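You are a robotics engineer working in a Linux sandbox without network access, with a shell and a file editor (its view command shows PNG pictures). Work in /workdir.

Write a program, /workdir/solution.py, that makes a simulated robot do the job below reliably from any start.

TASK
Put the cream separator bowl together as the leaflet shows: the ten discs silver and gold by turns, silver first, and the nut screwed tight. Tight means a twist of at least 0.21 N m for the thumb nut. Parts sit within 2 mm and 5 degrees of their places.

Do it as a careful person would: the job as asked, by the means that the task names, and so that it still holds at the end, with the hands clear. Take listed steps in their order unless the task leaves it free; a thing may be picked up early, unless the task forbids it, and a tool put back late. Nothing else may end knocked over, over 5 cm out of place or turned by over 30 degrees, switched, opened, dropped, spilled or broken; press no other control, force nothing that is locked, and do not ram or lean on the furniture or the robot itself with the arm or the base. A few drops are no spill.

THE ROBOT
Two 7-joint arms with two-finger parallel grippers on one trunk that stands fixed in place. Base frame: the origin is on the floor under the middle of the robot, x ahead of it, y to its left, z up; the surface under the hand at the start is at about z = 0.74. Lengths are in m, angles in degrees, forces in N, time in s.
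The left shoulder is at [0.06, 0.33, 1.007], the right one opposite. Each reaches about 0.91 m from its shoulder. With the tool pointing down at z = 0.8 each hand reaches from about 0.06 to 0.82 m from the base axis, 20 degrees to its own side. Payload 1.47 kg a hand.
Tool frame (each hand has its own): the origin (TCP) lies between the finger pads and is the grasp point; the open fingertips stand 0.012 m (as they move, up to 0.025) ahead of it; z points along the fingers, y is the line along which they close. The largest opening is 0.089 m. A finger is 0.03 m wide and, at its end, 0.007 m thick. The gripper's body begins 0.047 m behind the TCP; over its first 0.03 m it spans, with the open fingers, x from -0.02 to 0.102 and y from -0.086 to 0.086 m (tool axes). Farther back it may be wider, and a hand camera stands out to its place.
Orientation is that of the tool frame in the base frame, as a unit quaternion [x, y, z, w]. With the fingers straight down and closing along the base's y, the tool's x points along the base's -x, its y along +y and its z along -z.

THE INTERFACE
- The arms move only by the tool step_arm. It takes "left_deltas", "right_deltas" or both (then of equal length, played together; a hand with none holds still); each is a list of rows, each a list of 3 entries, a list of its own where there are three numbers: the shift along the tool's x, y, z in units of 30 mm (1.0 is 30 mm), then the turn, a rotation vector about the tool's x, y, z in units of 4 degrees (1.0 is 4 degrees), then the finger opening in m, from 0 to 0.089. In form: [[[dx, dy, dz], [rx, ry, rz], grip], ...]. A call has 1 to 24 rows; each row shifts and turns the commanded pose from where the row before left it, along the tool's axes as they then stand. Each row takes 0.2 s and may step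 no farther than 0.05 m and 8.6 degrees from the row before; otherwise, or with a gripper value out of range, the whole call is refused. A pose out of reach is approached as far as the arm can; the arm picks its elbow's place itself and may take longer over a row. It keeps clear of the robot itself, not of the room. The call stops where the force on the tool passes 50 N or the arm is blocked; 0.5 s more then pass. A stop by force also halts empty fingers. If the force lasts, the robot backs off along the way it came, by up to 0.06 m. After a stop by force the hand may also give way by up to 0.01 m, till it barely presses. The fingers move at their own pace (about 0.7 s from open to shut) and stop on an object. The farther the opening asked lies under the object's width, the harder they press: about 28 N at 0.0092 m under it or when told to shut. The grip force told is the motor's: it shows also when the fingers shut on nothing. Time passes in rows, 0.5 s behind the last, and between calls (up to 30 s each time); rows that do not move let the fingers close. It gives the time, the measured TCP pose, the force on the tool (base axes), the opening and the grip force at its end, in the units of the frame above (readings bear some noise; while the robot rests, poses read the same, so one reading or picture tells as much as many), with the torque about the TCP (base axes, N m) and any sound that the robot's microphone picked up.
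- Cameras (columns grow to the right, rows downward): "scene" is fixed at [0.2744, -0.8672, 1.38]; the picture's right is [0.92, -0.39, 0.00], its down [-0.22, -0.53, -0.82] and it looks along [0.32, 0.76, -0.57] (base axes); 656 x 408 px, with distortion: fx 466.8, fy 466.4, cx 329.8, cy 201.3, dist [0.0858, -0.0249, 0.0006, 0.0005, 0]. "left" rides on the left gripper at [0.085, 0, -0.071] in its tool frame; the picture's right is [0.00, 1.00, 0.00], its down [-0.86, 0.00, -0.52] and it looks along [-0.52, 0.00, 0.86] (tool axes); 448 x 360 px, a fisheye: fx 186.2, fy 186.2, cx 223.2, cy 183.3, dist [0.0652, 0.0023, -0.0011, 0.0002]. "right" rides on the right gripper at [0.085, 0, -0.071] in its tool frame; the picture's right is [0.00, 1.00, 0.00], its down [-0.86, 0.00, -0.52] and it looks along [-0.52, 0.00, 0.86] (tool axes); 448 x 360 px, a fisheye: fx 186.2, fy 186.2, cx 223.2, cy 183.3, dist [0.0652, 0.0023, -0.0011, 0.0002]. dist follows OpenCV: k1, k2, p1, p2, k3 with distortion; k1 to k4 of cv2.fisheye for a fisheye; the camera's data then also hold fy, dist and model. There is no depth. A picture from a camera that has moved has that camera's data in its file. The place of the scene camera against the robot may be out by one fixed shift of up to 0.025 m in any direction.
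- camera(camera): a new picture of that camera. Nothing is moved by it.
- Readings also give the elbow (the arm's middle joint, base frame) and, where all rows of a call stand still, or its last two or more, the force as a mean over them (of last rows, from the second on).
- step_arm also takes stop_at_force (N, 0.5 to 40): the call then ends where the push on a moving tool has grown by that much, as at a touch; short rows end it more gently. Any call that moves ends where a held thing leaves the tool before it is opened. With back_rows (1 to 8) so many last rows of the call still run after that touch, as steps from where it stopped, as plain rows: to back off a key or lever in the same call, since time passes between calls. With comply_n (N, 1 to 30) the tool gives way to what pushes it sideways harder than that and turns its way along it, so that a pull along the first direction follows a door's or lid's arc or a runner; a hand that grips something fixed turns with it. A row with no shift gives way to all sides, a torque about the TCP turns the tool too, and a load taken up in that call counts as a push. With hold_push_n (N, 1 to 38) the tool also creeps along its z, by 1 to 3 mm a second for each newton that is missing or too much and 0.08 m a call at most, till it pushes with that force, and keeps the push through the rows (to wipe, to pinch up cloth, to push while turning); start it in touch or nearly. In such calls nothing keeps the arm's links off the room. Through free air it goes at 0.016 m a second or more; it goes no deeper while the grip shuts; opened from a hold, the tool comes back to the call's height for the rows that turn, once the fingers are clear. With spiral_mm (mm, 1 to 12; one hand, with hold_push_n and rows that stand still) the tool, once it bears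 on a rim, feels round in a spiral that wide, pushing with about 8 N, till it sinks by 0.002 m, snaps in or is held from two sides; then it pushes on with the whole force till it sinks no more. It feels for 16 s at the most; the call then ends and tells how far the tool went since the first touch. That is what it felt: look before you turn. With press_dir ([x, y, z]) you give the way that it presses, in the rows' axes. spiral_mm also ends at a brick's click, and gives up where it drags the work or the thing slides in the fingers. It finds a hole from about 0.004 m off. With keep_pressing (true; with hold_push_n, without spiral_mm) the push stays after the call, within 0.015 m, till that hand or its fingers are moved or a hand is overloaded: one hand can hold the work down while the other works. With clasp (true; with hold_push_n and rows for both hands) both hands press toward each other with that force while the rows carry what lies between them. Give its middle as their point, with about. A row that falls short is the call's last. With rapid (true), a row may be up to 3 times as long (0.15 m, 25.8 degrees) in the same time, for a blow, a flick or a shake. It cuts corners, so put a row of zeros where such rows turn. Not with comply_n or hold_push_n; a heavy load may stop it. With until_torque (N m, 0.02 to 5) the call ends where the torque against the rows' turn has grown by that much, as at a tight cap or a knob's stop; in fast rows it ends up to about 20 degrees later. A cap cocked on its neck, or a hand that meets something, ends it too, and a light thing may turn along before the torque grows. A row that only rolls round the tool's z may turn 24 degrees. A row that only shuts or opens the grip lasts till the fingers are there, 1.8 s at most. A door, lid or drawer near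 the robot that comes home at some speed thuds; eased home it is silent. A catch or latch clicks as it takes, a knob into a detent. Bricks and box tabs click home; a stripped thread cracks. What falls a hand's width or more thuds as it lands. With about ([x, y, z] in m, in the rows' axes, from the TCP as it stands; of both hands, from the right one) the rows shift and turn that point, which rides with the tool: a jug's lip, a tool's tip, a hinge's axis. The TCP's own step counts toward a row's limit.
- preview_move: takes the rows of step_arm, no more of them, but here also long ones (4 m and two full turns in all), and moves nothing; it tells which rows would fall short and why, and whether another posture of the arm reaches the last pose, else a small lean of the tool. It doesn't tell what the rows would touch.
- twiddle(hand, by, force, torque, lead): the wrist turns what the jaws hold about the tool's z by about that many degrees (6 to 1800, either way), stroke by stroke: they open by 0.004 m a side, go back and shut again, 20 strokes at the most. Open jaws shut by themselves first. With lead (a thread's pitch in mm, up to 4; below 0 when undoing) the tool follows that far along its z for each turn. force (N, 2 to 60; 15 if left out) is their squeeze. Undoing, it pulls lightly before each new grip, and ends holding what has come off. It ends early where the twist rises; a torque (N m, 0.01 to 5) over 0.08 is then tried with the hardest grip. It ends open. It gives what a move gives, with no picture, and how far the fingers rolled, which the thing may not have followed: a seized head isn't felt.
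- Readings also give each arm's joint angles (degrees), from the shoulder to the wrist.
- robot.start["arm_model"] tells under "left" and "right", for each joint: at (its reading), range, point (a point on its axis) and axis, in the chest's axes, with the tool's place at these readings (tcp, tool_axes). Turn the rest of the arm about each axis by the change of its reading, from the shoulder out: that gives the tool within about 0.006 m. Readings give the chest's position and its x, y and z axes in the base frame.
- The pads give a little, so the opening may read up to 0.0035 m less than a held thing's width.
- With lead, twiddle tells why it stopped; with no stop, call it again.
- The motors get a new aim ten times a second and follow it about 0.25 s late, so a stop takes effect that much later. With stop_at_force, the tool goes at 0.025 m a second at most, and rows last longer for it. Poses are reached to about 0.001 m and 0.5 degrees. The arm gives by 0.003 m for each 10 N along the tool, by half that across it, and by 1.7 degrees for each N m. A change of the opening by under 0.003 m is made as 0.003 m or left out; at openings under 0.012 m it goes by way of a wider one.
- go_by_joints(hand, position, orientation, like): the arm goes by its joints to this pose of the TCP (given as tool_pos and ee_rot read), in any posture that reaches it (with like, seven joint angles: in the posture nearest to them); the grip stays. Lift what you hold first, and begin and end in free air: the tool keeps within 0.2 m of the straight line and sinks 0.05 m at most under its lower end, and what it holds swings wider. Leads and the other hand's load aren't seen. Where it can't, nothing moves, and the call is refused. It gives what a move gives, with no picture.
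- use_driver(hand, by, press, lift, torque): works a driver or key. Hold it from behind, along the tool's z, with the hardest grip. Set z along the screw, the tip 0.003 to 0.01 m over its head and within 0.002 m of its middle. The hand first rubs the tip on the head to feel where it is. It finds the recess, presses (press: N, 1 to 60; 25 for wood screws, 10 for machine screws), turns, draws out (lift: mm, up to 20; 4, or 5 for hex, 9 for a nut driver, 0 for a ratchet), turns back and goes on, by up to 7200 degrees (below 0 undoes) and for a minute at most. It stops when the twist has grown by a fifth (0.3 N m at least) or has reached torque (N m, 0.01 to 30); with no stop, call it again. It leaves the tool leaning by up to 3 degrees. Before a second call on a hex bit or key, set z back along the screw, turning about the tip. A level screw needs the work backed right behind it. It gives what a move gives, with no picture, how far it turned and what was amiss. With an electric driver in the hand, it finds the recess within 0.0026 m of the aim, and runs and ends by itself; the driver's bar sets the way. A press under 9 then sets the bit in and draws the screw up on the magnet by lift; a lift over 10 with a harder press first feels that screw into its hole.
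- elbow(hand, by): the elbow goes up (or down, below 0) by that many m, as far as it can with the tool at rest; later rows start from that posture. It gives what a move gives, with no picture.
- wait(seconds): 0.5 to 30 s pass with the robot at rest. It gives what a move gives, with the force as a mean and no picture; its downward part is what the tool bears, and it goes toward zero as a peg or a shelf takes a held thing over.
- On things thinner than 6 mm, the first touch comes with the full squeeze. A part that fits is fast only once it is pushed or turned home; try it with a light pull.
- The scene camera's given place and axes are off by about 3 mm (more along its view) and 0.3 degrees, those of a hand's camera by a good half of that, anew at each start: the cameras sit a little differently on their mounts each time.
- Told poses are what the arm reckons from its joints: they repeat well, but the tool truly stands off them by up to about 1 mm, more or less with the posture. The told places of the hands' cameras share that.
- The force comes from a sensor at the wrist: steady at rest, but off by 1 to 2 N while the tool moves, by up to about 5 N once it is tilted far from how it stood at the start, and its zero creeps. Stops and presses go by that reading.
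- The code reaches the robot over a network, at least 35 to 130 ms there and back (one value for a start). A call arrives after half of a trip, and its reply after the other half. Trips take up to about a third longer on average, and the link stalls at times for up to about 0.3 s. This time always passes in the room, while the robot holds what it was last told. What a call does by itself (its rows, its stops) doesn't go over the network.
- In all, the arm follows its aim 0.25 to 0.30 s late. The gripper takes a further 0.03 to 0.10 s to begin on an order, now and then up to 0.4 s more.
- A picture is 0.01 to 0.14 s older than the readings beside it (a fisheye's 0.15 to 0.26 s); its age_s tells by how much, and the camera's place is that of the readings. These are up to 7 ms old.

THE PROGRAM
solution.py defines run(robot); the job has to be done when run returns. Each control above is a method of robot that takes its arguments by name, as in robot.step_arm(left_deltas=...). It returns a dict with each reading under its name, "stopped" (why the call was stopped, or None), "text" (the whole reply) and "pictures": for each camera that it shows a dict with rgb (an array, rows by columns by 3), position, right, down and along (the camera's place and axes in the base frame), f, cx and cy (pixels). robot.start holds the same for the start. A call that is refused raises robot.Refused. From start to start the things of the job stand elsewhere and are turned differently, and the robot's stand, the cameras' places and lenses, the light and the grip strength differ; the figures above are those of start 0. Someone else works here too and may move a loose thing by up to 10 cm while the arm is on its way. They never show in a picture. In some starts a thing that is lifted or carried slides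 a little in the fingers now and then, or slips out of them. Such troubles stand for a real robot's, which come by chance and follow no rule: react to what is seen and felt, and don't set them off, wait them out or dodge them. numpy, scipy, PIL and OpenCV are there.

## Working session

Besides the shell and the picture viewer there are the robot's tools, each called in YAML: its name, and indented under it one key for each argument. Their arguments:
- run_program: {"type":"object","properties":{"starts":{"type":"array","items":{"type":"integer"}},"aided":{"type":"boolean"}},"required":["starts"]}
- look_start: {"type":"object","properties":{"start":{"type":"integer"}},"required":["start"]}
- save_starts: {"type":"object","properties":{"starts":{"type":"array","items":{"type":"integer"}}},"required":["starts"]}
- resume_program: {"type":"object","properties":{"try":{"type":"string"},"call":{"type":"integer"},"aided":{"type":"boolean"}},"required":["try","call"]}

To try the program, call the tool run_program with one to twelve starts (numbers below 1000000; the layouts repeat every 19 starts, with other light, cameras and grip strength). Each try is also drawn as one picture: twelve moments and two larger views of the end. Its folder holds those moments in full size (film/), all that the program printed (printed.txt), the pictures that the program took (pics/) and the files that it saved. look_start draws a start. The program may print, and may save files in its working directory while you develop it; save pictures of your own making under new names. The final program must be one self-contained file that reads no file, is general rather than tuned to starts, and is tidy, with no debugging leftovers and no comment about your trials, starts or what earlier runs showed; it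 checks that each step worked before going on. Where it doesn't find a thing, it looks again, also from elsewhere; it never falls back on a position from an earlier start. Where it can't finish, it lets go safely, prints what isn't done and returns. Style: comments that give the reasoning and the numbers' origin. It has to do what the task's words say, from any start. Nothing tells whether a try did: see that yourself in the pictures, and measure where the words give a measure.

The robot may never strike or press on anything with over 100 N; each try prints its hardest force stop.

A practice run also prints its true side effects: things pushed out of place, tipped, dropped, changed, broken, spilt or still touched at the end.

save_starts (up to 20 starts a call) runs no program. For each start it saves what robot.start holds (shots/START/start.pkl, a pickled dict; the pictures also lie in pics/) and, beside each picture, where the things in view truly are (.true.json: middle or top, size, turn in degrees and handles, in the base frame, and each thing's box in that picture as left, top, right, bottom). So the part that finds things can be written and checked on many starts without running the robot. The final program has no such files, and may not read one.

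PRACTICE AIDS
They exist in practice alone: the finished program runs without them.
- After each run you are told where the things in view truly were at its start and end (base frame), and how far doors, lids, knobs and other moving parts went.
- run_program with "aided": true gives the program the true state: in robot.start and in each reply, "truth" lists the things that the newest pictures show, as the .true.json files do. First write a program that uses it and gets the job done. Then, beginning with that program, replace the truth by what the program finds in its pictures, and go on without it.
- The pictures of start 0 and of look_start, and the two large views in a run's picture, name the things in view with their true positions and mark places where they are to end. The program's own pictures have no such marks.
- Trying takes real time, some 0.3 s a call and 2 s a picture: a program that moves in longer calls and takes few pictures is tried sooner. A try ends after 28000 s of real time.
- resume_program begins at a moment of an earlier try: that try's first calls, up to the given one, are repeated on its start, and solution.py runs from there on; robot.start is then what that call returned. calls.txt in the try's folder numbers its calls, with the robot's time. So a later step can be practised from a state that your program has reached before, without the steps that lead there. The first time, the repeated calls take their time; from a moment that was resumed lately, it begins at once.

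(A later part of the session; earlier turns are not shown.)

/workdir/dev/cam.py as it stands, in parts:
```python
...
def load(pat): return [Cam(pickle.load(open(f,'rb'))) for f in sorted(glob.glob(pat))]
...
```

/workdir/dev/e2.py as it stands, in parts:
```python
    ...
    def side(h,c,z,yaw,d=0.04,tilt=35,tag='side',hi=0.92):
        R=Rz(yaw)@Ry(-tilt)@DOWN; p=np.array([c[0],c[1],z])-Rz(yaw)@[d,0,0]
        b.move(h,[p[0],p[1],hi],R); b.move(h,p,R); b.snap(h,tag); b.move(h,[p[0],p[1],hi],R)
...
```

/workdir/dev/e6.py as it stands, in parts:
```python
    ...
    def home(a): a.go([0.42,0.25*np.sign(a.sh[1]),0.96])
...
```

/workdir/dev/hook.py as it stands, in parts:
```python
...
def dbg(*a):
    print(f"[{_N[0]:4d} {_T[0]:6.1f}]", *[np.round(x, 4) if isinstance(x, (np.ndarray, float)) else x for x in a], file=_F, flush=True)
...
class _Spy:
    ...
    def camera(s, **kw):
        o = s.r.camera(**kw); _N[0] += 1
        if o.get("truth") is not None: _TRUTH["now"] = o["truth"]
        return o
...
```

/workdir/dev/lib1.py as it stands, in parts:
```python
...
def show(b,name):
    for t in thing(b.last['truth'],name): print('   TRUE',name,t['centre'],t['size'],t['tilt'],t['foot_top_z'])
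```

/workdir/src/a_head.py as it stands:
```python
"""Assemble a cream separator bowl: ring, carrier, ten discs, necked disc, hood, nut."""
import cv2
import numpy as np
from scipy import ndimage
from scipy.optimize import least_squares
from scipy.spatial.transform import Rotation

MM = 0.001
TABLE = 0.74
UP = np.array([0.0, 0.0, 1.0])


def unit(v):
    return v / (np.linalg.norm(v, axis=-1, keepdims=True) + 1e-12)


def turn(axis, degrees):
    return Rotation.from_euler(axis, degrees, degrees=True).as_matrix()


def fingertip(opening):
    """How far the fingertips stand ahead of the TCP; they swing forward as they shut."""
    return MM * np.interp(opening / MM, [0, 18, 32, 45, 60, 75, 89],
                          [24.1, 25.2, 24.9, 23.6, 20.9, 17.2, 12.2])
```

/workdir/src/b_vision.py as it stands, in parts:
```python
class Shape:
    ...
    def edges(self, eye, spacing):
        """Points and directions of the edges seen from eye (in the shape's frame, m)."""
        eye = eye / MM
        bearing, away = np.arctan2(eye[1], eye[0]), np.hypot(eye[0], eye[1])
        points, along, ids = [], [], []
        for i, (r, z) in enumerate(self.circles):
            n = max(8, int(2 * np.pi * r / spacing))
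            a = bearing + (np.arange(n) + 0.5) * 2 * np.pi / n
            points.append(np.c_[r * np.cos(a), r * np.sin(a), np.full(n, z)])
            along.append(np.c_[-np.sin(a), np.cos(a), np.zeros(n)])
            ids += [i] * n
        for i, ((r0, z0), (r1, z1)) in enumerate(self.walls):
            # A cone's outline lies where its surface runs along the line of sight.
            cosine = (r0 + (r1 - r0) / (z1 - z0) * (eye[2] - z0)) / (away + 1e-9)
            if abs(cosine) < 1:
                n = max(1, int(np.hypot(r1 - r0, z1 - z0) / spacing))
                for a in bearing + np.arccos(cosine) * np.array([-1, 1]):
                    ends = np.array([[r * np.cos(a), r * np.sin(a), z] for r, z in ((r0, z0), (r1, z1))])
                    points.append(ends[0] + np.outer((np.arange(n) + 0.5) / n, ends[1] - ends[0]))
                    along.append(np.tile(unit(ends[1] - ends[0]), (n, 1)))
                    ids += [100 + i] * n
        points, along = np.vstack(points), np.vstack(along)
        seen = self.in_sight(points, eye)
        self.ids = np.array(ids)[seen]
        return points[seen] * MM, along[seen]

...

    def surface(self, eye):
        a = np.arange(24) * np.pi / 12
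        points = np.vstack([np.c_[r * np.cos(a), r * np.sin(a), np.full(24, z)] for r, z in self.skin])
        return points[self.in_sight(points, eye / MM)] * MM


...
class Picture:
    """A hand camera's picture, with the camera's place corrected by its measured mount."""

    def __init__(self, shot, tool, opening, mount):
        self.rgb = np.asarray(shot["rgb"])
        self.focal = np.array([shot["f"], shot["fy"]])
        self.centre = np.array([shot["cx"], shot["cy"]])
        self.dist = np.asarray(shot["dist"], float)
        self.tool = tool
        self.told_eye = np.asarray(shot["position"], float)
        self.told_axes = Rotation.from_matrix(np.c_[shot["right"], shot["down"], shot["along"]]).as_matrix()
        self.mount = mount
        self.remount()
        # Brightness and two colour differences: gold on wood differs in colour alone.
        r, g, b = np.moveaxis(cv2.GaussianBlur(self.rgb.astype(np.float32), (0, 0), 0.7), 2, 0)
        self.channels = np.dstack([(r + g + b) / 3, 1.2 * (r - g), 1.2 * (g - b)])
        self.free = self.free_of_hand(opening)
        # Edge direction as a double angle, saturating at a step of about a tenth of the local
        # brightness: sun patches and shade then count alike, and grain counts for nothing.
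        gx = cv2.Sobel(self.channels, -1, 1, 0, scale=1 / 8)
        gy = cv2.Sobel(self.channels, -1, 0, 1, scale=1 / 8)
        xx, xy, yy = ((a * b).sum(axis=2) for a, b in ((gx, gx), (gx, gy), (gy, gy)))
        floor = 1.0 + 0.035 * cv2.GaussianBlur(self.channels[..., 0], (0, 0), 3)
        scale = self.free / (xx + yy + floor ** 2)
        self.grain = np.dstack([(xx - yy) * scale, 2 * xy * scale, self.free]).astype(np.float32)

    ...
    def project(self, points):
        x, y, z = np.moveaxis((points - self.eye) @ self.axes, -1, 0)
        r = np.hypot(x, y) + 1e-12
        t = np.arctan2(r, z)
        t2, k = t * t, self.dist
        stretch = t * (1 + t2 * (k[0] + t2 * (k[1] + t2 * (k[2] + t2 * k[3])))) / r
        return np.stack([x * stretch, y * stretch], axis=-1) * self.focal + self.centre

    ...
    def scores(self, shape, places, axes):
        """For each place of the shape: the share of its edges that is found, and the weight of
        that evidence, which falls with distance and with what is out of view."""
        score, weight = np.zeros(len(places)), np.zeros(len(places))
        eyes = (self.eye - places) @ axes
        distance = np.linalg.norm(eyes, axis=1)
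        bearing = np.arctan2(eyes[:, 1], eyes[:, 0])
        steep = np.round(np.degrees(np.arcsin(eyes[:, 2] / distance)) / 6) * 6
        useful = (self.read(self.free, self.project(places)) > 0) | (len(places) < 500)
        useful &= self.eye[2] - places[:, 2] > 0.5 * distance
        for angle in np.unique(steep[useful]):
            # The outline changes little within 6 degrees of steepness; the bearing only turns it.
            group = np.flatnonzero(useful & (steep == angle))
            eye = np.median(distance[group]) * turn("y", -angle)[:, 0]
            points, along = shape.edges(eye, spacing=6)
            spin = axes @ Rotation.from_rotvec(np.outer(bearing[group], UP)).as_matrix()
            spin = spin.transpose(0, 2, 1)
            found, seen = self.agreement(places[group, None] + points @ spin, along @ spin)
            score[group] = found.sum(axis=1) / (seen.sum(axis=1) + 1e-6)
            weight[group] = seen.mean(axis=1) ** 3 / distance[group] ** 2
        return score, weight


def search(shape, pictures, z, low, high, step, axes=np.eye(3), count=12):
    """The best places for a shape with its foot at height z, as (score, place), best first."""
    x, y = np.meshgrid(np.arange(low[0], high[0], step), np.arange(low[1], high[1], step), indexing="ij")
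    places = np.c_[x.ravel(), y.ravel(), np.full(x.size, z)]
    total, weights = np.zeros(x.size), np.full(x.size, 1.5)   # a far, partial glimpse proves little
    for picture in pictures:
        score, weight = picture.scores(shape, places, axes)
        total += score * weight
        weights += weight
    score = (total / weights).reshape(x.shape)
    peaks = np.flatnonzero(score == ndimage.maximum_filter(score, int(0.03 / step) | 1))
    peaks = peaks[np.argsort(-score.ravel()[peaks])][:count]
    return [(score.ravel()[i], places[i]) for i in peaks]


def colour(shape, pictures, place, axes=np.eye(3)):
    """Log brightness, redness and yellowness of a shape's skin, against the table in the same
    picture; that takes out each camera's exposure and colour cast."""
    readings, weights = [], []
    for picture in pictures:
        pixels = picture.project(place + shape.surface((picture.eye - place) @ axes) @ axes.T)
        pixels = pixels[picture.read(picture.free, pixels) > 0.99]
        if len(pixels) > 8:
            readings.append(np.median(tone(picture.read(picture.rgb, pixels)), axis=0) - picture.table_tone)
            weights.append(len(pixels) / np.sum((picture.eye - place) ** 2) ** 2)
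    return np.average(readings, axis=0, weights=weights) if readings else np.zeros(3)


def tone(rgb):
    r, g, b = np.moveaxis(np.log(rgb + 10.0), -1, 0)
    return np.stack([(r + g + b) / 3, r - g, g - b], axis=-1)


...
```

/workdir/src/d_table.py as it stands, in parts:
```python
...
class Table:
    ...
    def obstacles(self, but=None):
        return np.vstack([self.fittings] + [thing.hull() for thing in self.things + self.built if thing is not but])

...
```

```bash
cd /workdir && python - <<'E'
import json,glob
for k in range(19):
    T={}
    for f in glob.glob(f'shots/{k}/pics/*.true.json'):
        for t in json.load(open(f))['things']: T[(t['name'],tuple(t['centre']))]=t
    if k==0: print(sorted({n for n,_ in T})); print([t for t in T.values() if 'base' in t['name'] or 'board' in t['name']][:2])
    print(k,[(t['name'][:5],t['foot_top_z'][0]) for t in T.values() if t['name'] in('thumb nut','bowl hood','disc carrier')])
E
sed -n '/start42/p' /dev/null; grep -n "left the tool" -B6 -A6 runs/020_start42/log.txt | cut -c1-220
```

```text
['bowl hood', 'disc carrier', 'gold disc', 'necked disc', 'peg board', 'rubber ring', 'silver disc', 'thumb nut']
[{'name': 'peg board', 'centre': [0.488, -0.367, 0.763], 'size': [0.242, 0.154, 0.046], 'yaw': -109.0, 'tilt': 0, 'foot_top_z': [0.74, 0.786], 'box': [30, 128, 101, 204]}]
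0 [('disc ', 0.74), ('bowl ', 0.74), ('thumb', 0.74)]
1 [('disc ', 0.74), ('bowl ', 0.74), ('thumb', 0.74)]
2 [('disc ', 0.74), ('bowl ', 0.74), ('thumb', 0.74)]
3 [('disc ', 0.74), ('bowl ', 0.74), ('thumb', 0.74)]
4 [('disc ', 0.74), ('bowl ', 0.74), ('thumb', 0.74)]
5 [('disc ', 0.74), ('bowl ', 0.74), ('thumb', 0.74)]
6 [('disc ', 0.74), ('bowl ', 0.74), ('thumb', 0.74)]
7 [('disc ', 0.74), ('bowl ', 0.74), ('thumb', 0.74)]
8 [('disc ', 0.74), ('bowl ', 0.74), ('thumb', 0.74)]
9 [('disc ', 0.74), ('bowl ', 0.74), ('thumb', 0.74)]
10 [('disc ', 0.74), ('bowl ', 0.74), ('thumb', 0.74)]
11 [('disc ', 0.74), ('bowl ', 0.74), ('thumb', 0.74)]
12 [('disc ', 0.74), ('bowl ', 0.74), ('thumb', 0.74)]
13 [('disc ', 0.74), ('bowl ', 0.74), ('thumb', 0.74)]
14 [('disc ', 0.74), ('bowl ', 0.74), ('thumb', 0.74)]
15 [('disc ', 0.74), ('bowl ', 0.74), ('thumb', 0.74)]
16 [('disc ', 0.74), ('bowl ', 0.74), ('thumb', 0.74)]
17 [('disc ', 0.74), ('bowl ', 0.74), ('thumb', 0.74)]
18 [('disc ', 0.74), ('bowl ', 0.74), ('thumb', 0.74)]
146-[ 598  824.8]     T bowl hood [0.707, -0.117, 0.775] 0 [0.74, 0.811]
147-[ 598  824.8] pick bowl hood right yaw 135 lean 8 cost 0.42
148-[ 604  840.5]   spot bowl hood [ 0.7063 -0.1164  0.7394] moved [-0.1  0.6 -0.2] 0.6963 grey [-0.1  -0.13 -0.14] TRUE d=[ 0.7 -0.6  0.6] tilt=0
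149-[ 613  848.9]   spot bowl hood [ 0.7059 -0.1159  0.7395] moved [-0.4  0.5  0.1] 0.6533 grey [-0.24 -0.13 -0.14] TRUE d=[ 1.1 -1.1  0.5] tilt=0
150-[ 615  851.1]   grip 0.0365 [ 0.2  0.5 -0.1]
151-[ 618  853.5]   held [ 0.2 -0.4 -0.4] tilt [0.6 0.4 0.1] 0.6417 0.0365 TRUE d=[ 1.8 -0.1  0.2] tilt=0
152:[ 619  856.0]    < right stopped in row 6 (right hand): the held thing left the tool; the commanded pose is now the measured one ['heard: thud'] [ 0.7034 -0.1139  0.9663] [ 0.2  0.  -0.2] 0.027
153-[ 621  856.9] LOST bowl hood
154-[ 658  899.4]   stock thumb nut [ 0.7235 -0.2136  0.738 ] 0.7902
155-[ 658  899.4]     T bowl hood [0.777, -0.045, 0.774] 121 [0.719, 0.828]
156-[ 696  949.8]   stock thumb nut [ 0.7239 -0.2137  0.7376] 0.772
157-[ 696  949.8]     T bowl hood [0.777, -0.045, 0.774] 121 [0.719, 0.828]
158-[ 734  998.9]   stock thumb nut [ 0.7239 -0.2137  0.7378] 0.7349
```

```bash
cd /workdir && sed -n 128,147p runs/020_start42/log.txt | cut -c1-220; grep -n "stock bowl\|stock thumb" runs/020_start42/log.txt | cut -c1-120; cat dev/t6.py dev/t5.py; cat runs/020_start42/printed.txt | head
```

```text
[ 520  729.9]   down True foot-release -0.4 [ 0.3  1.1 -0.2] 0.0597 TRUE d=[ 1.4  0.  -0.4] tilt=1
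[ 523  731.8]   seated gold disc [-0.2 -0.  -1.3] [-0.   0.5] 0.6733 [-0.36  0.11  0.71] TRUE d=[ 0.5 -1.3 -1. ] tilt=0
[ 524  733.8] pick necked disc left yaw 255 lean 0 cost 0.6
[ 530  743.4]   spot necked disc [0.6376 0.1296 0.7594] moved [-0.  -0.4  0.3] 0.73 red [-0.57  0.82  0.03] TRUE d=[-1.6  1.4  1.6] tilt=0
[ 534  747.6]   spot necked disc [0.6376 0.1296 0.7597] moved [ 0.  -0.1  0.3] 0.7702 red [-0.58  0.7  -0.02] TRUE d=[-1.6  1.4  1.3] tilt=0
[ 535  748.8]   grip 0.0262 [-0.5  0.3  2.5]
[ 538  751.2]   held [ 0.1  1.1 -0.2] tilt [-0.1 -0.  -0. ] 0.7896 0.0262 TRUE d=[ 2.  -0.2 -0.7] tilt=0
[ 542  757.1]   held [ 0.7  1.  -0.5] tilt [-0.6 -0.1  0. ] 0.7237 0.0262 TRUE d=[ 1.3 -0.4 -0.5] tilt=0
[ 551  769.3]    < left stopped in row 8 (left hand): TOUCH;  [] [ 0.5112 -0.0012  0.8531] [-0.8  0.   0.4] 0.0262
[ 551  769.3]   down True foot-release -2.5 [-0.8  0.   0.4] 0.0262 TRUE d=[ 1.2 -0.8 -1.5] tilt=0
[ 554  771.3]   seated necked disc [ 0.9  0.2 -1.7] [ 0.1 -0.6] 0.6184 [-0.51  0.74 -0.04] TRUE d=[-0.2  1.3 -1. ] tilt=0
[ 555  773.1] pick bowl hood right yaw 135 lean 8 cost 0.42
[ 558  780.9]    lag right [ 2.4164 -3.6762 -1.5   ] 0.4534 [ -1.1  50.2  44.2  55.3 -40.2  83.5  80.2]
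[ 559  781.9]    lag right [ 2.3164 -3.8762 -1.3   ] 0.4534 [ -1.2  50.1  44.3  55.4 -40.2  83.4  80.2]
[ 560  782.9]    lag right [ 2.4164 -3.8762 -1.4   ] 0.4534 [ -1.2  50.1  44.3  55.4 -40.2  83.4  80.2]
[ 561  784.0]    lag right [ 2.4164 -3.8762 -1.4   ] 0.4534 [ -1.2  50.1  44.3  55.4 -40.2  83.4  80.2]
[ 598  824.8]   stock thumb nut [ 0.7233 -0.2138  0.7386] 0.8068
[ 598  824.8]   stock bowl hood [ 0.7064 -0.1169  0.7396] 0.6259
[ 598  824.8]     T bowl hood [0.707, -0.117, 0.775] 0 [0.74, 0.811]
[ 598  824.8] pick bowl hood right yaw 135 lean 8 cost 0.42
7:[  70  126.9]   stock thumb nut [ 0.7234 -0.2139  0.738 ] 0.8014
17:[  70  126.9]   stock bowl hood [ 0.7064 -0.117   0.7393] 0.6183
144:[ 598  824.8]   stock thumb nut [ 0.7233 -0.2138  0.7386] 0.8068
145:[ 598  824.8]   stock bowl hood [ 0.7064 -0.1169  0.7396] 0.6259
154:[ 658  899.4]   stock thumb nut [ 0.7235 -0.2136  0.738 ] 0.7902
156:[ 696  949.8]   stock thumb nut [ 0.7239 -0.2137  0.7376] 0.772
158:[ 734  998.9]   stock thumb nut [ 0.7239 -0.2137  0.7378] 0.7349
exec(open('dev/util.py').read())
ims=[]
for d in sorted(glob.glob('runs/020_start*'))+sorted(glob.glob('runs/015_start*')):
    P=loadrun(d,keep=lambda e:e['n']<36)[:10]; settone(P)
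    im=np.zeros((190,330,3),np.uint8)
    for k,z in enumerate((0.09,0.125)):
        g=slab((0,0,0),np.arange(0.2,1.1,0.005),np.arange(-0.8,0.8,0.005),z); v=0
        for p in P:
            u=p.project(g); v=v+p.read(p.free,u)*((tone(p.read(p.rgb,u))-p.table_tone)[:,2]<-0.5)
        for q in g[v>0.5]: im[int((1.1-q[0])*200),int((0.8-q[1])*200),k+1]=255
    im[-1]=255; im[:,-1]=255; ims.append(im)
sheet(ims,'v/a.png',4)
exec(open('dev/util.py').read())
P=loadrun('runs/020_start44',mounted=True,keep=lambda e:e['n'] in(319,320) or e['n']<40)
ims=[p.rgb[...,::-1] for p in P if p.e['n'] in(319,320)]+[p.rgb[...,::-1] for p in P[5:10]]
sheet(ims,'v/a.png',3)
p=[p for p in P if p.e['n']>300][0]
pl=np.array([0.5295,-0.2761,0.7626]); u=p.project(pl+DISC.surface(p.eye-pl)); print(p.read(p.rgb,u)[::4].tolist(), p.table_tone)
Not done: the bowl hood couldn't be put on. Still to go on: bowl hood, thumb nut.
```

```bash
cd /workdir && mkdir -p old && cp -r src old/src_v1 && python - <<'E'
import re
s=open('src/b_vision.py').read()
s=s.replace("        points, along, ids = [], [], []\n        for i, (r, z) in enumerate(self.circles):","        points, along = [], []\n        for r, z in self.circles:")
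s=s.replace("            ids += [i] * n\n","").replace("                    ids += [100 + i] * n\n","").replace("        self.ids = np.array(ids)[seen]\n","")
s=s.replace("for i, ((r0, z0), (r1, z1)) in enumerate(self.walls):","for (r0, z0), (r1, z1) in self.walls:")
s=s.replace('''    def surface(self, eye):''','''    def sag(self, axes):
        """How far its lowest point lies under the middle of its foot."""
        r, z = np.transpose(self.section) * MM
        return np.max(r * np.hypot(axes[0, 2], axes[1, 2]) - z * axes[2, 2])

    def surface(self, eye):''')
s=s.replace('''    def __init__(self, shot, tool, opening, mount):''','''    def __init__(self, shot, tool, opening, mount, table_tone):''')
s=s.replace('''        self.mount = mount
''','''        self.mount, self.table_tone = mount, table_tone
''')
s=s.replace('''        useful = (self.read(self.free, self.project(places)) > 0) | (len(places) < 500)
        useful &= self.eye[2] - places[:, 2] > 0.5 * distance
''','''        # Far places count only where they are in the picture and seen from over 30 degrees up.
        useful = (self.read(self.free, self.project(places)) > 0) & (self.eye[2] - places[:, 2] > 0.5 * distance)
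        useful |= distance < 0.25
''')
s=s.replace('''def search(shape, pictures, z, low, high, step, axes=np.eye(3), count=12):
    """The best places for a shape with its foot at height z, as (score, place), best first."""
    x, y = np.meshgrid(np.arange(low[0], high[0], step), np.arange(low[1], high[1], step), indexing="ij")
    places = np.c_[x.ravel(), y.ravel(), np.full(x.size, z)]
    total, weights = np.zeros(x.size), np.full(x.size, 1.5)   # a far, partial glimpse proves little
    for picture in pictures:
        score, weight = picture.scores(shape, places, axes)
        total += score * weight
        weights += weight
    score = (total / weights).reshape(x.shape)
    peaks = np.flatnonzero(score == ndimage.maximum_filter(score, int(0.03 / step) | 1))
    peaks = peaks[np.argsort(-score.ravel()[peaks])][:count]
    return [(score.ravel()[i], places[i]) for i in peaks]
''','''    def discount(self, shape, place, axes):
        """Strike out the edges of a known thing, so that they can't be taken for another's."""
        points, _ = shape.edges((self.eye - place) @ axes, spacing=1)
        for pixel in np.round(self.project(place + points @ axes.T)).astype(int).tolist():
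            cv2.circle(self.grain, pixel, 1, (0, 0, 0), -1)


def match(shape, pictures, places, axes):
    """For each place, the share of the shape's edges that the pictures show."""
    total, weights = 0.0, 1.5                                     # a far, partial glimpse proves little
    for picture in pictures:
        score, weight = picture.scores(shape, places, axes)
        total, weights = total + score * weight, weights + weight
    return total / weights


def search(shape, pictures, z, low, high, step, axes=np.eye(3), count=1):
    """The best places for a shape with its foot at height z, as (score, place, axes), best first."""
    x, y = np.meshgrid(np.arange(low[0], high[0], step), np.arange(low[1], high[1], step), indexing="ij")
    places = np.c_[x.ravel(), y.ravel(), np.full(x.size, z)]
    score = match(shape, pictures, places, axes)
    peaks = np.flatnonzero(score == ndimage.maximum_filter(score.reshape(x.shape), int(0.03 / step) | 1).ravel())
    return [(score[i], places[i], axes) for i in peaks[np.argsort(-score[peaks])][:count]]
''')
s=s.replace('''        return score, weight


    def discount''','''        return score, weight

    def discount''')
s=s.replace('''            readings.append(np.median(tone(picture.read(picture.rgb, pixels)), axis=0) - picture.table_tone)
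''','''            tones = tone(picture.read(picture.rgb, pixels))
            # Highlights have the colour of the light, so only the darker half is read.
            readings.append(np.median(tones[tones[:, 0] <= np.median(tones[:, 0])], axis=0) - picture.table_tone)
''')
open('src/b_vision.py','w').write(s)
a=open('src/a_head.py').read().replace("from scipy.optimize import least_squares\n","")
a=a.replace('''def fingertip''','''def angle(a, b):
    """Degrees between two directions."""
    return np.degrees(np.arccos(np.clip(a @ b, -1, 1)))


def swung(axes, a, b):
    """These axes after the least turn that takes direction a to b."""
    return Rotation.from_rotvec(unit(np.cross(a, b)) * angle(a, b), degrees=True).as_matrix() @ axes


def fingertip''')
a=a.replace('''def unit(v):''','''class Setback(Exception):
    """A step hasn't worked; the hands are emptied, the table is looked over and it is tried again."""


def unit(v):''')
open('src/a_head.py','w').write(a)
E
cat > src/c_arm.py <<'E'
DOWN = np.diag([-1.0, 1.0, -1.0])
WIDE_OPEN = 0.089


def attitude(yaw, lean=0.0):
    """Tool axes: fingers down and closing level; lean tips them toward the camera's side."""
    return turn("z", yaw) @ turn("y", lean) @ DOWN


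def hand_boxes(opening):
    """The hand as boxes (low corner, high corner) in the tool frame, from its side views."""
    half, tip = opening / 2, fingertip(opening)
    finger = np.array([[(-0.016, half, tip - 0.014), (0.016, half + 0.008, tip)],
                       [(-0.016, half, tip - 0.055), (0.016, half + 0.015, tip - 0.012)],
                       [(-0.016, half, -0.047), (0.016, half + 0.032, tip - 0.046)],
                       [(-0.016, 0.03, -0.085), (0.016, half * 0.8 + 0.054, -0.036)]])
    other = np.sort(finger * [1, -1, 1], axis=1)
    return np.vstack([finger, other, [[(-0.024, -0.054, -0.19), (0.03, 0.054, -0.047)],     # body
                                      [(-0.06, -0.02, -0.19), (0.0, 0.02, -0.075)],         # box on its back
                                      [(0.03, -0.017, -0.13), (0.112, 0.017, -0.055)]]])    # camera


def clearances(at, axes, opening, obstacles):
    """For each of the hand's boxes, the distance to the nearest obstacle point or to the table."""
    boxes = hand_boxes(opening)
    middles, halves = boxes.mean(axis=1), (boxes[:, 1] - boxes[:, 0]) / 2
    room = at[2] + middles @ axes[2] - halves @ np.abs(axes[2]) - TABLE
    room[[0, 4]] = 1.0                                            # fingertips may go down to the table
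    near = (obstacles[np.linalg.norm(obstacles - at, axis=1) < 0.22] - at) @ axes
    if len(near):
        out = np.abs(near[:, None] - middles) - halves
        gaps = np.linalg.norm(out.clip(0), axis=2) + out.max(axis=2).clip(None, 0)
        room = np.minimum(room, gaps.min(axis=0))
    return room


class Arm:
    """One arm, moved by poses. step_arm's rows are relative, so the commanded pose (aim) is tracked."""

    def __init__(self, robot, side):
        self.robot, self.side = robot, side
        self.sign = 1 if side == "left" else -1
        self.shoulder = np.array([0.06, 0.33 * self.sign, 1.007])
        self.home = np.array([0.42, 0.4 * self.sign, 1.03])       # clear of the other arm's work
        self.usual_yaw = -80 * self.sign                          # the camera on the outer side
        self.mount = np.zeros(6)                                  # the camera's error: shift, turn
        self.table_tone = np.zeros(3)                             # the table's colour in that camera
        self.spindle = None                                       # its x and y, as these joints reckon them
        self.load, self.grip = None, WIDE_OPEN
        self.read(robot.start)
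        self.aim, self.aim_axes = self.at, self.axes

    def read(self, reply):
        self.at, quaternion, self.force, self.opening, self.joints = (
            np.array(reply[f"{self.side}_{name}"], float)
            for name in ("tool_pos", "ee_rot", "ft_force", "width", "joint angles"))
        self.axes = Rotation.from_quat(quaternion).as_matrix()
        self.stopped = reply["stopped"] or ("out of reach" if "out of reach" in reply["text"] else None)

    def aim_here(self):
        """Take the measured pose for the commanded one. Axes read up to 0.5 degrees off their
        aim, which would send later moves astray, so they are taken only when clearly different."""
        self.aim = self.at
        if self.askew() > 1:
            self.aim_axes = self.axes

    def askew(self):
        return np.degrees(Rotation.from_matrix(self.axes.T @ self.aim_axes).magnitude())

    # What the arm can do

    def bearing(self, at):
        return np.degrees(np.arctan2(at[1] - self.shoulder[1], at[0] - self.shoulder[0]))

    def yaw(self, at, axes):
        """The hand's turn about the vertical, counted so that the last joint, whose stops lie
        either side of the arm's own bearing, never has to pass them."""
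        _, _, z, w = Rotation.from_matrix(axes @ DOWN).as_quat()
        return self.bearing(at) + (np.degrees(2 * np.arctan2(z, w)) - self.bearing(at)) % 360

    def reaches(self, at, axes, spare=1.0):
        """The arm's model puts the wrist 0.247 m behind the TCP and 0.076 m off the tool's axis,
        and 0.649 m from the shoulder at full stretch; 0.02 m and 35 degrees of roll are spared."""
        back = (self.shoulder - at) @ axes + [0, 0, 0.247]
        stretch = np.hypot(back[2], np.hypot(back[0], back[1]) - 0.076)
        return 0.2 < stretch < 0.649 - 0.02 * spare and abs(self.yaw(at, axes) - self.bearing(at) - 180) <= 180 - 35 * spare

    def path(self, start, end, shares):
        """Poses at these shares of the way from one pose to another."""
        yaw0, yaw1 = self.yaw(*start), self.yaw(*end)
        tilt = turn("z", -yaw0) @ start[1]
        change = Rotation.from_matrix(turn("z", -yaw1) @ end[1] @ tilt.T).as_rotvec()
        return [(start[0] + u * (end[0] - start[0]),
                 turn("z", yaw0 + u * (yaw1 - yaw0)) @ Rotation.from_rotvec(u * change).as_matrix() @ tilt)
                for u in shares]

    # Moving

    def play(self, poses, **options):
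        """One row to each pose, 24 rows a call, until a call is stopped."""
        for first in range(0, len(poses), 24):
            rows = []
            for at, axes in poses[first:first + 24]:
                rows.append([((at - self.aim) @ self.aim_axes / 0.03).tolist(),
                             (Rotation.from_matrix(self.aim_axes.T @ axes).as_rotvec(degrees=True) / 4).tolist(),
                             self.grip])
                self.aim, self.aim_axes = at, axes
            self.read(self.robot.step_arm(**{f"{self.side}_deltas": rows}, **options))
            # A part that has slipped out lets the jaws shut to the opening that they were told.
            if self.load and self.opening < self.load.width - 0.004:
                self.aim_here()
                raise Setback(f"the {self.load.kind.name} left the fingers")
            if self.stopped:
                break

    def pause(self, rows=1, **options):
        self.play([(self.aim, self.aim_axes)] * rows, **options)

    def jaws(self, grip):
        self.grip = float(np.clip(grip, 0, WIDE_OPEN))
        self.pause()

    def move(self, at, axes=None, pace=0.045):
        """Go straight to a pose, at most pace m and 8 degrees a row, easing in and out."""
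        at, axes = np.asarray(at, float), self.aim_axes if axes is None else axes
        for _ in range(3):
            swing = abs(self.yaw(at, axes) - self.yaw(self.aim, self.aim_axes)) + angle(axes[:, 2], self.aim_axes[:, 2])
            count = int(1.5 * max(np.linalg.norm(at - self.aim) / pace, swing / 8)) + 1
            u = np.arange(1, count + 1) / count
            self.play(self.path((self.aim, self.aim_axes), (at, axes), u * u * (3 - 2 * u)))
            for _ in range(3):
                if self.stopped:
                    self.aim_here()
                    raise Setback(f"the {self.side} hand was held up: {self.stopped}")
                if np.linalg.norm(self.at - at) < 0.0025 and self.askew() <= 1.2:
                    return
                dbg("   lag", self.side, (self.at - self.aim) * 1000, self.askew(), self.joints)  #D
                before = self.joints
                self.pause(2)                                     # the arm lags where it swings its elbow round
                if np.allclose(self.joints, before, atol=0.3):
                    break
            self.aim_here()
        raise Setback(f"the {self.side} hand didn't get where it was sent")

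    def shift(self, by, **options):
        self.move(self.aim + by, **options)

    def feel(self, at, force=4, pace=0.005):
        """Go straight toward a place until so many newtons are felt, and tell whether they were.
        The wrist's reading wanders by 2 N on the move, so 4 N is the lightest sure touch."""
        start, way = self.aim, at - self.aim
        count = int(np.linalg.norm(way) / pace) + 1
        self.play([(start + way * (i + 1) / count, self.aim_axes) for i in range(count)], stop_at_force=force)
        if self.stopped:
            self.aim = start + unit(way) * ((self.at - start) @ unit(way))
        return bool(self.stopped)

    def feel_in(self):
        """Feel round for the hole under the held part, and push it down as far as it goes."""
        self.pause(4, hold_push_n=8, spiral_mm=4, press_dir=(-UP @ self.axes).tolist())
        self.aim_here()

    def settle(self, target, point=np.zeros(3)):
        """Bring a point that rides with the tool to the target; the joints stick by some 0.5 mm."""
        for _ in range(5):
            error = target - (self.at + self.axes @ point)
            if np.hypot(error[0], error[1]) < 0.3 * MM and abs(error[2]) < 0.7 * MM:
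                break
            self.shift(error * (0.6 if np.linalg.norm(error) < 2 * MM else 0.9))

    def go_home(self):
        """Go home by the joints, to a posture with the elbow up and every joint far from its stops."""
        roll = ((self.usual_yaw - self.bearing(self.home)) % 360 - 180) * self.sign
        axes = attitude(self.usual_yaw)
        self.read(self.robot.go_by_joints(hand=self.side, position=self.home.tolist(), like=[0, 0, 0, 100, 0, 80, roll],
                                          orientation=Rotation.from_matrix(axes).as_quat().tolist()))
        self.aim, self.aim_axes = self.home, axes
        if np.linalg.norm(self.at - self.home) > 0.003:
            self.aim_here()

    def twiddle(self, **options):
        self.read(self.robot.twiddle(hand=self.side, **options))
        self.aim_here()
        self.grip = min(float(self.opening), WIDE_OPEN)

    def look(self):
        """A picture is up to 0.26 s old and the arm 0.3 s late, so the hand first holds still."""
        self.pause()
        shot = self.robot.camera(camera=self.side)["pictures"][self.side]
        return Picture(shot, (self.at, self.axes), self.opening, self.mount, self.table_tone)


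E
sed -n 60,100p src/b_vision.py
```

```text
    def surface(self, eye):
        a = np.arange(24) * np.pi / 12
        points = np.vstack([np.c_[r * np.cos(a), r * np.sin(a), np.full(24, z)] for r, z in self.skin])
        return points[self.in_sight(points, eye / MM)] * MM


# The sizes are the parts' own, measured from close pictures taken all round them.
DISC = Shape(section=[(30, 0), (30, 2), (17, 17), (11, 17), (11, 15), (16, 15), (28, 0)],
             circles=[(29.9, 1.2), (17, 17), (10.9, 17)],
             walls=[((30, 2), (17, 17))],
             skin=[(26.5, 6), (21.5, 12), (14, 17)])
NECKED = Shape(section=[(32, 0), (32, 2), (18, 17), (13.4, 17), (13.4, 33), (11, 33), (11, 15), (17, 15), (30, 0)],
               circles=[(31.9, 0.7), (13.4, 17), (13.6, 33), (10.8, 33)],
               walls=[((32, 2), (18, 17)), ((13.3, 17), (13.3, 33))],
               skin=[(28, 6.5), (22, 13), (13.4, 26)])
CARRIER = Shape(section=[(30, 0), (30, 2), (17, 17), (10.3, 17), (10.3, 53), (8.5, 59), (6.1, 59), (6.1, 0)],
                circles=[(30, 1.4), (16.8, 16.8), (6.1, 58.8)],
                walls=[((30, 2), (17, 17)), ((10.3, 17), (10.3, 53))],
                skin=[(26, 7), (21, 13), (10.3, 35)])
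HOOD = Shape(section=[(39, 0), (39, 35), (18, 59), (18, 71), (6, 71), (6, 68), (15, 68), (15, 58), (37, 34), (37, 0)],
             circles=[(39, 0), (39.2, 34.7), (18.2, 58.5), (18.5, 69.2), (6.3, 70.6)],
             walls=[((39, 0), (39, 35)), ((39, 35), (18, 59)), ((18.2, 59), (18.2, 70))],
             skin=[(34, 41), (25, 51), (12, 71)])
NUT = Shape(section=[(15.6, 0), (15.6, 14), (6, 14), (6, 0)],
            circles=[(15.6, 0), (15.6, 13.7), (5.9, 13.8)],
            walls=[((15.6, 0), (15.6, 14))],
            skin=[(13, 14), (9.5, 14)])
RING = Shape(section=[(39, 0), (39, 3), (33, 3), (33, 0)],
             circles=[(39.3, 1.6), (32.8, 1.4)],
             walls=[],
             skin=[(36, 3)])
BASE = Shape(section=[(44, 22.5), (44, 46), (41, 46), (41, 36), (31, 36), (31, 38), (5.5, 38), (5.5, 126.2),
                      (0, 126.2), (0, 22.5)],
             circles=[(44.2, 46.2), (30.8, 37.3), (4.9, 126.2)],
             walls=[((5.5, 45), (5.6, 125))],
             skin=[(25, 38), (15, 38)])


class Picture:
    """A hand camera's picture, with the camera's place corrected by its measured mount."""
```

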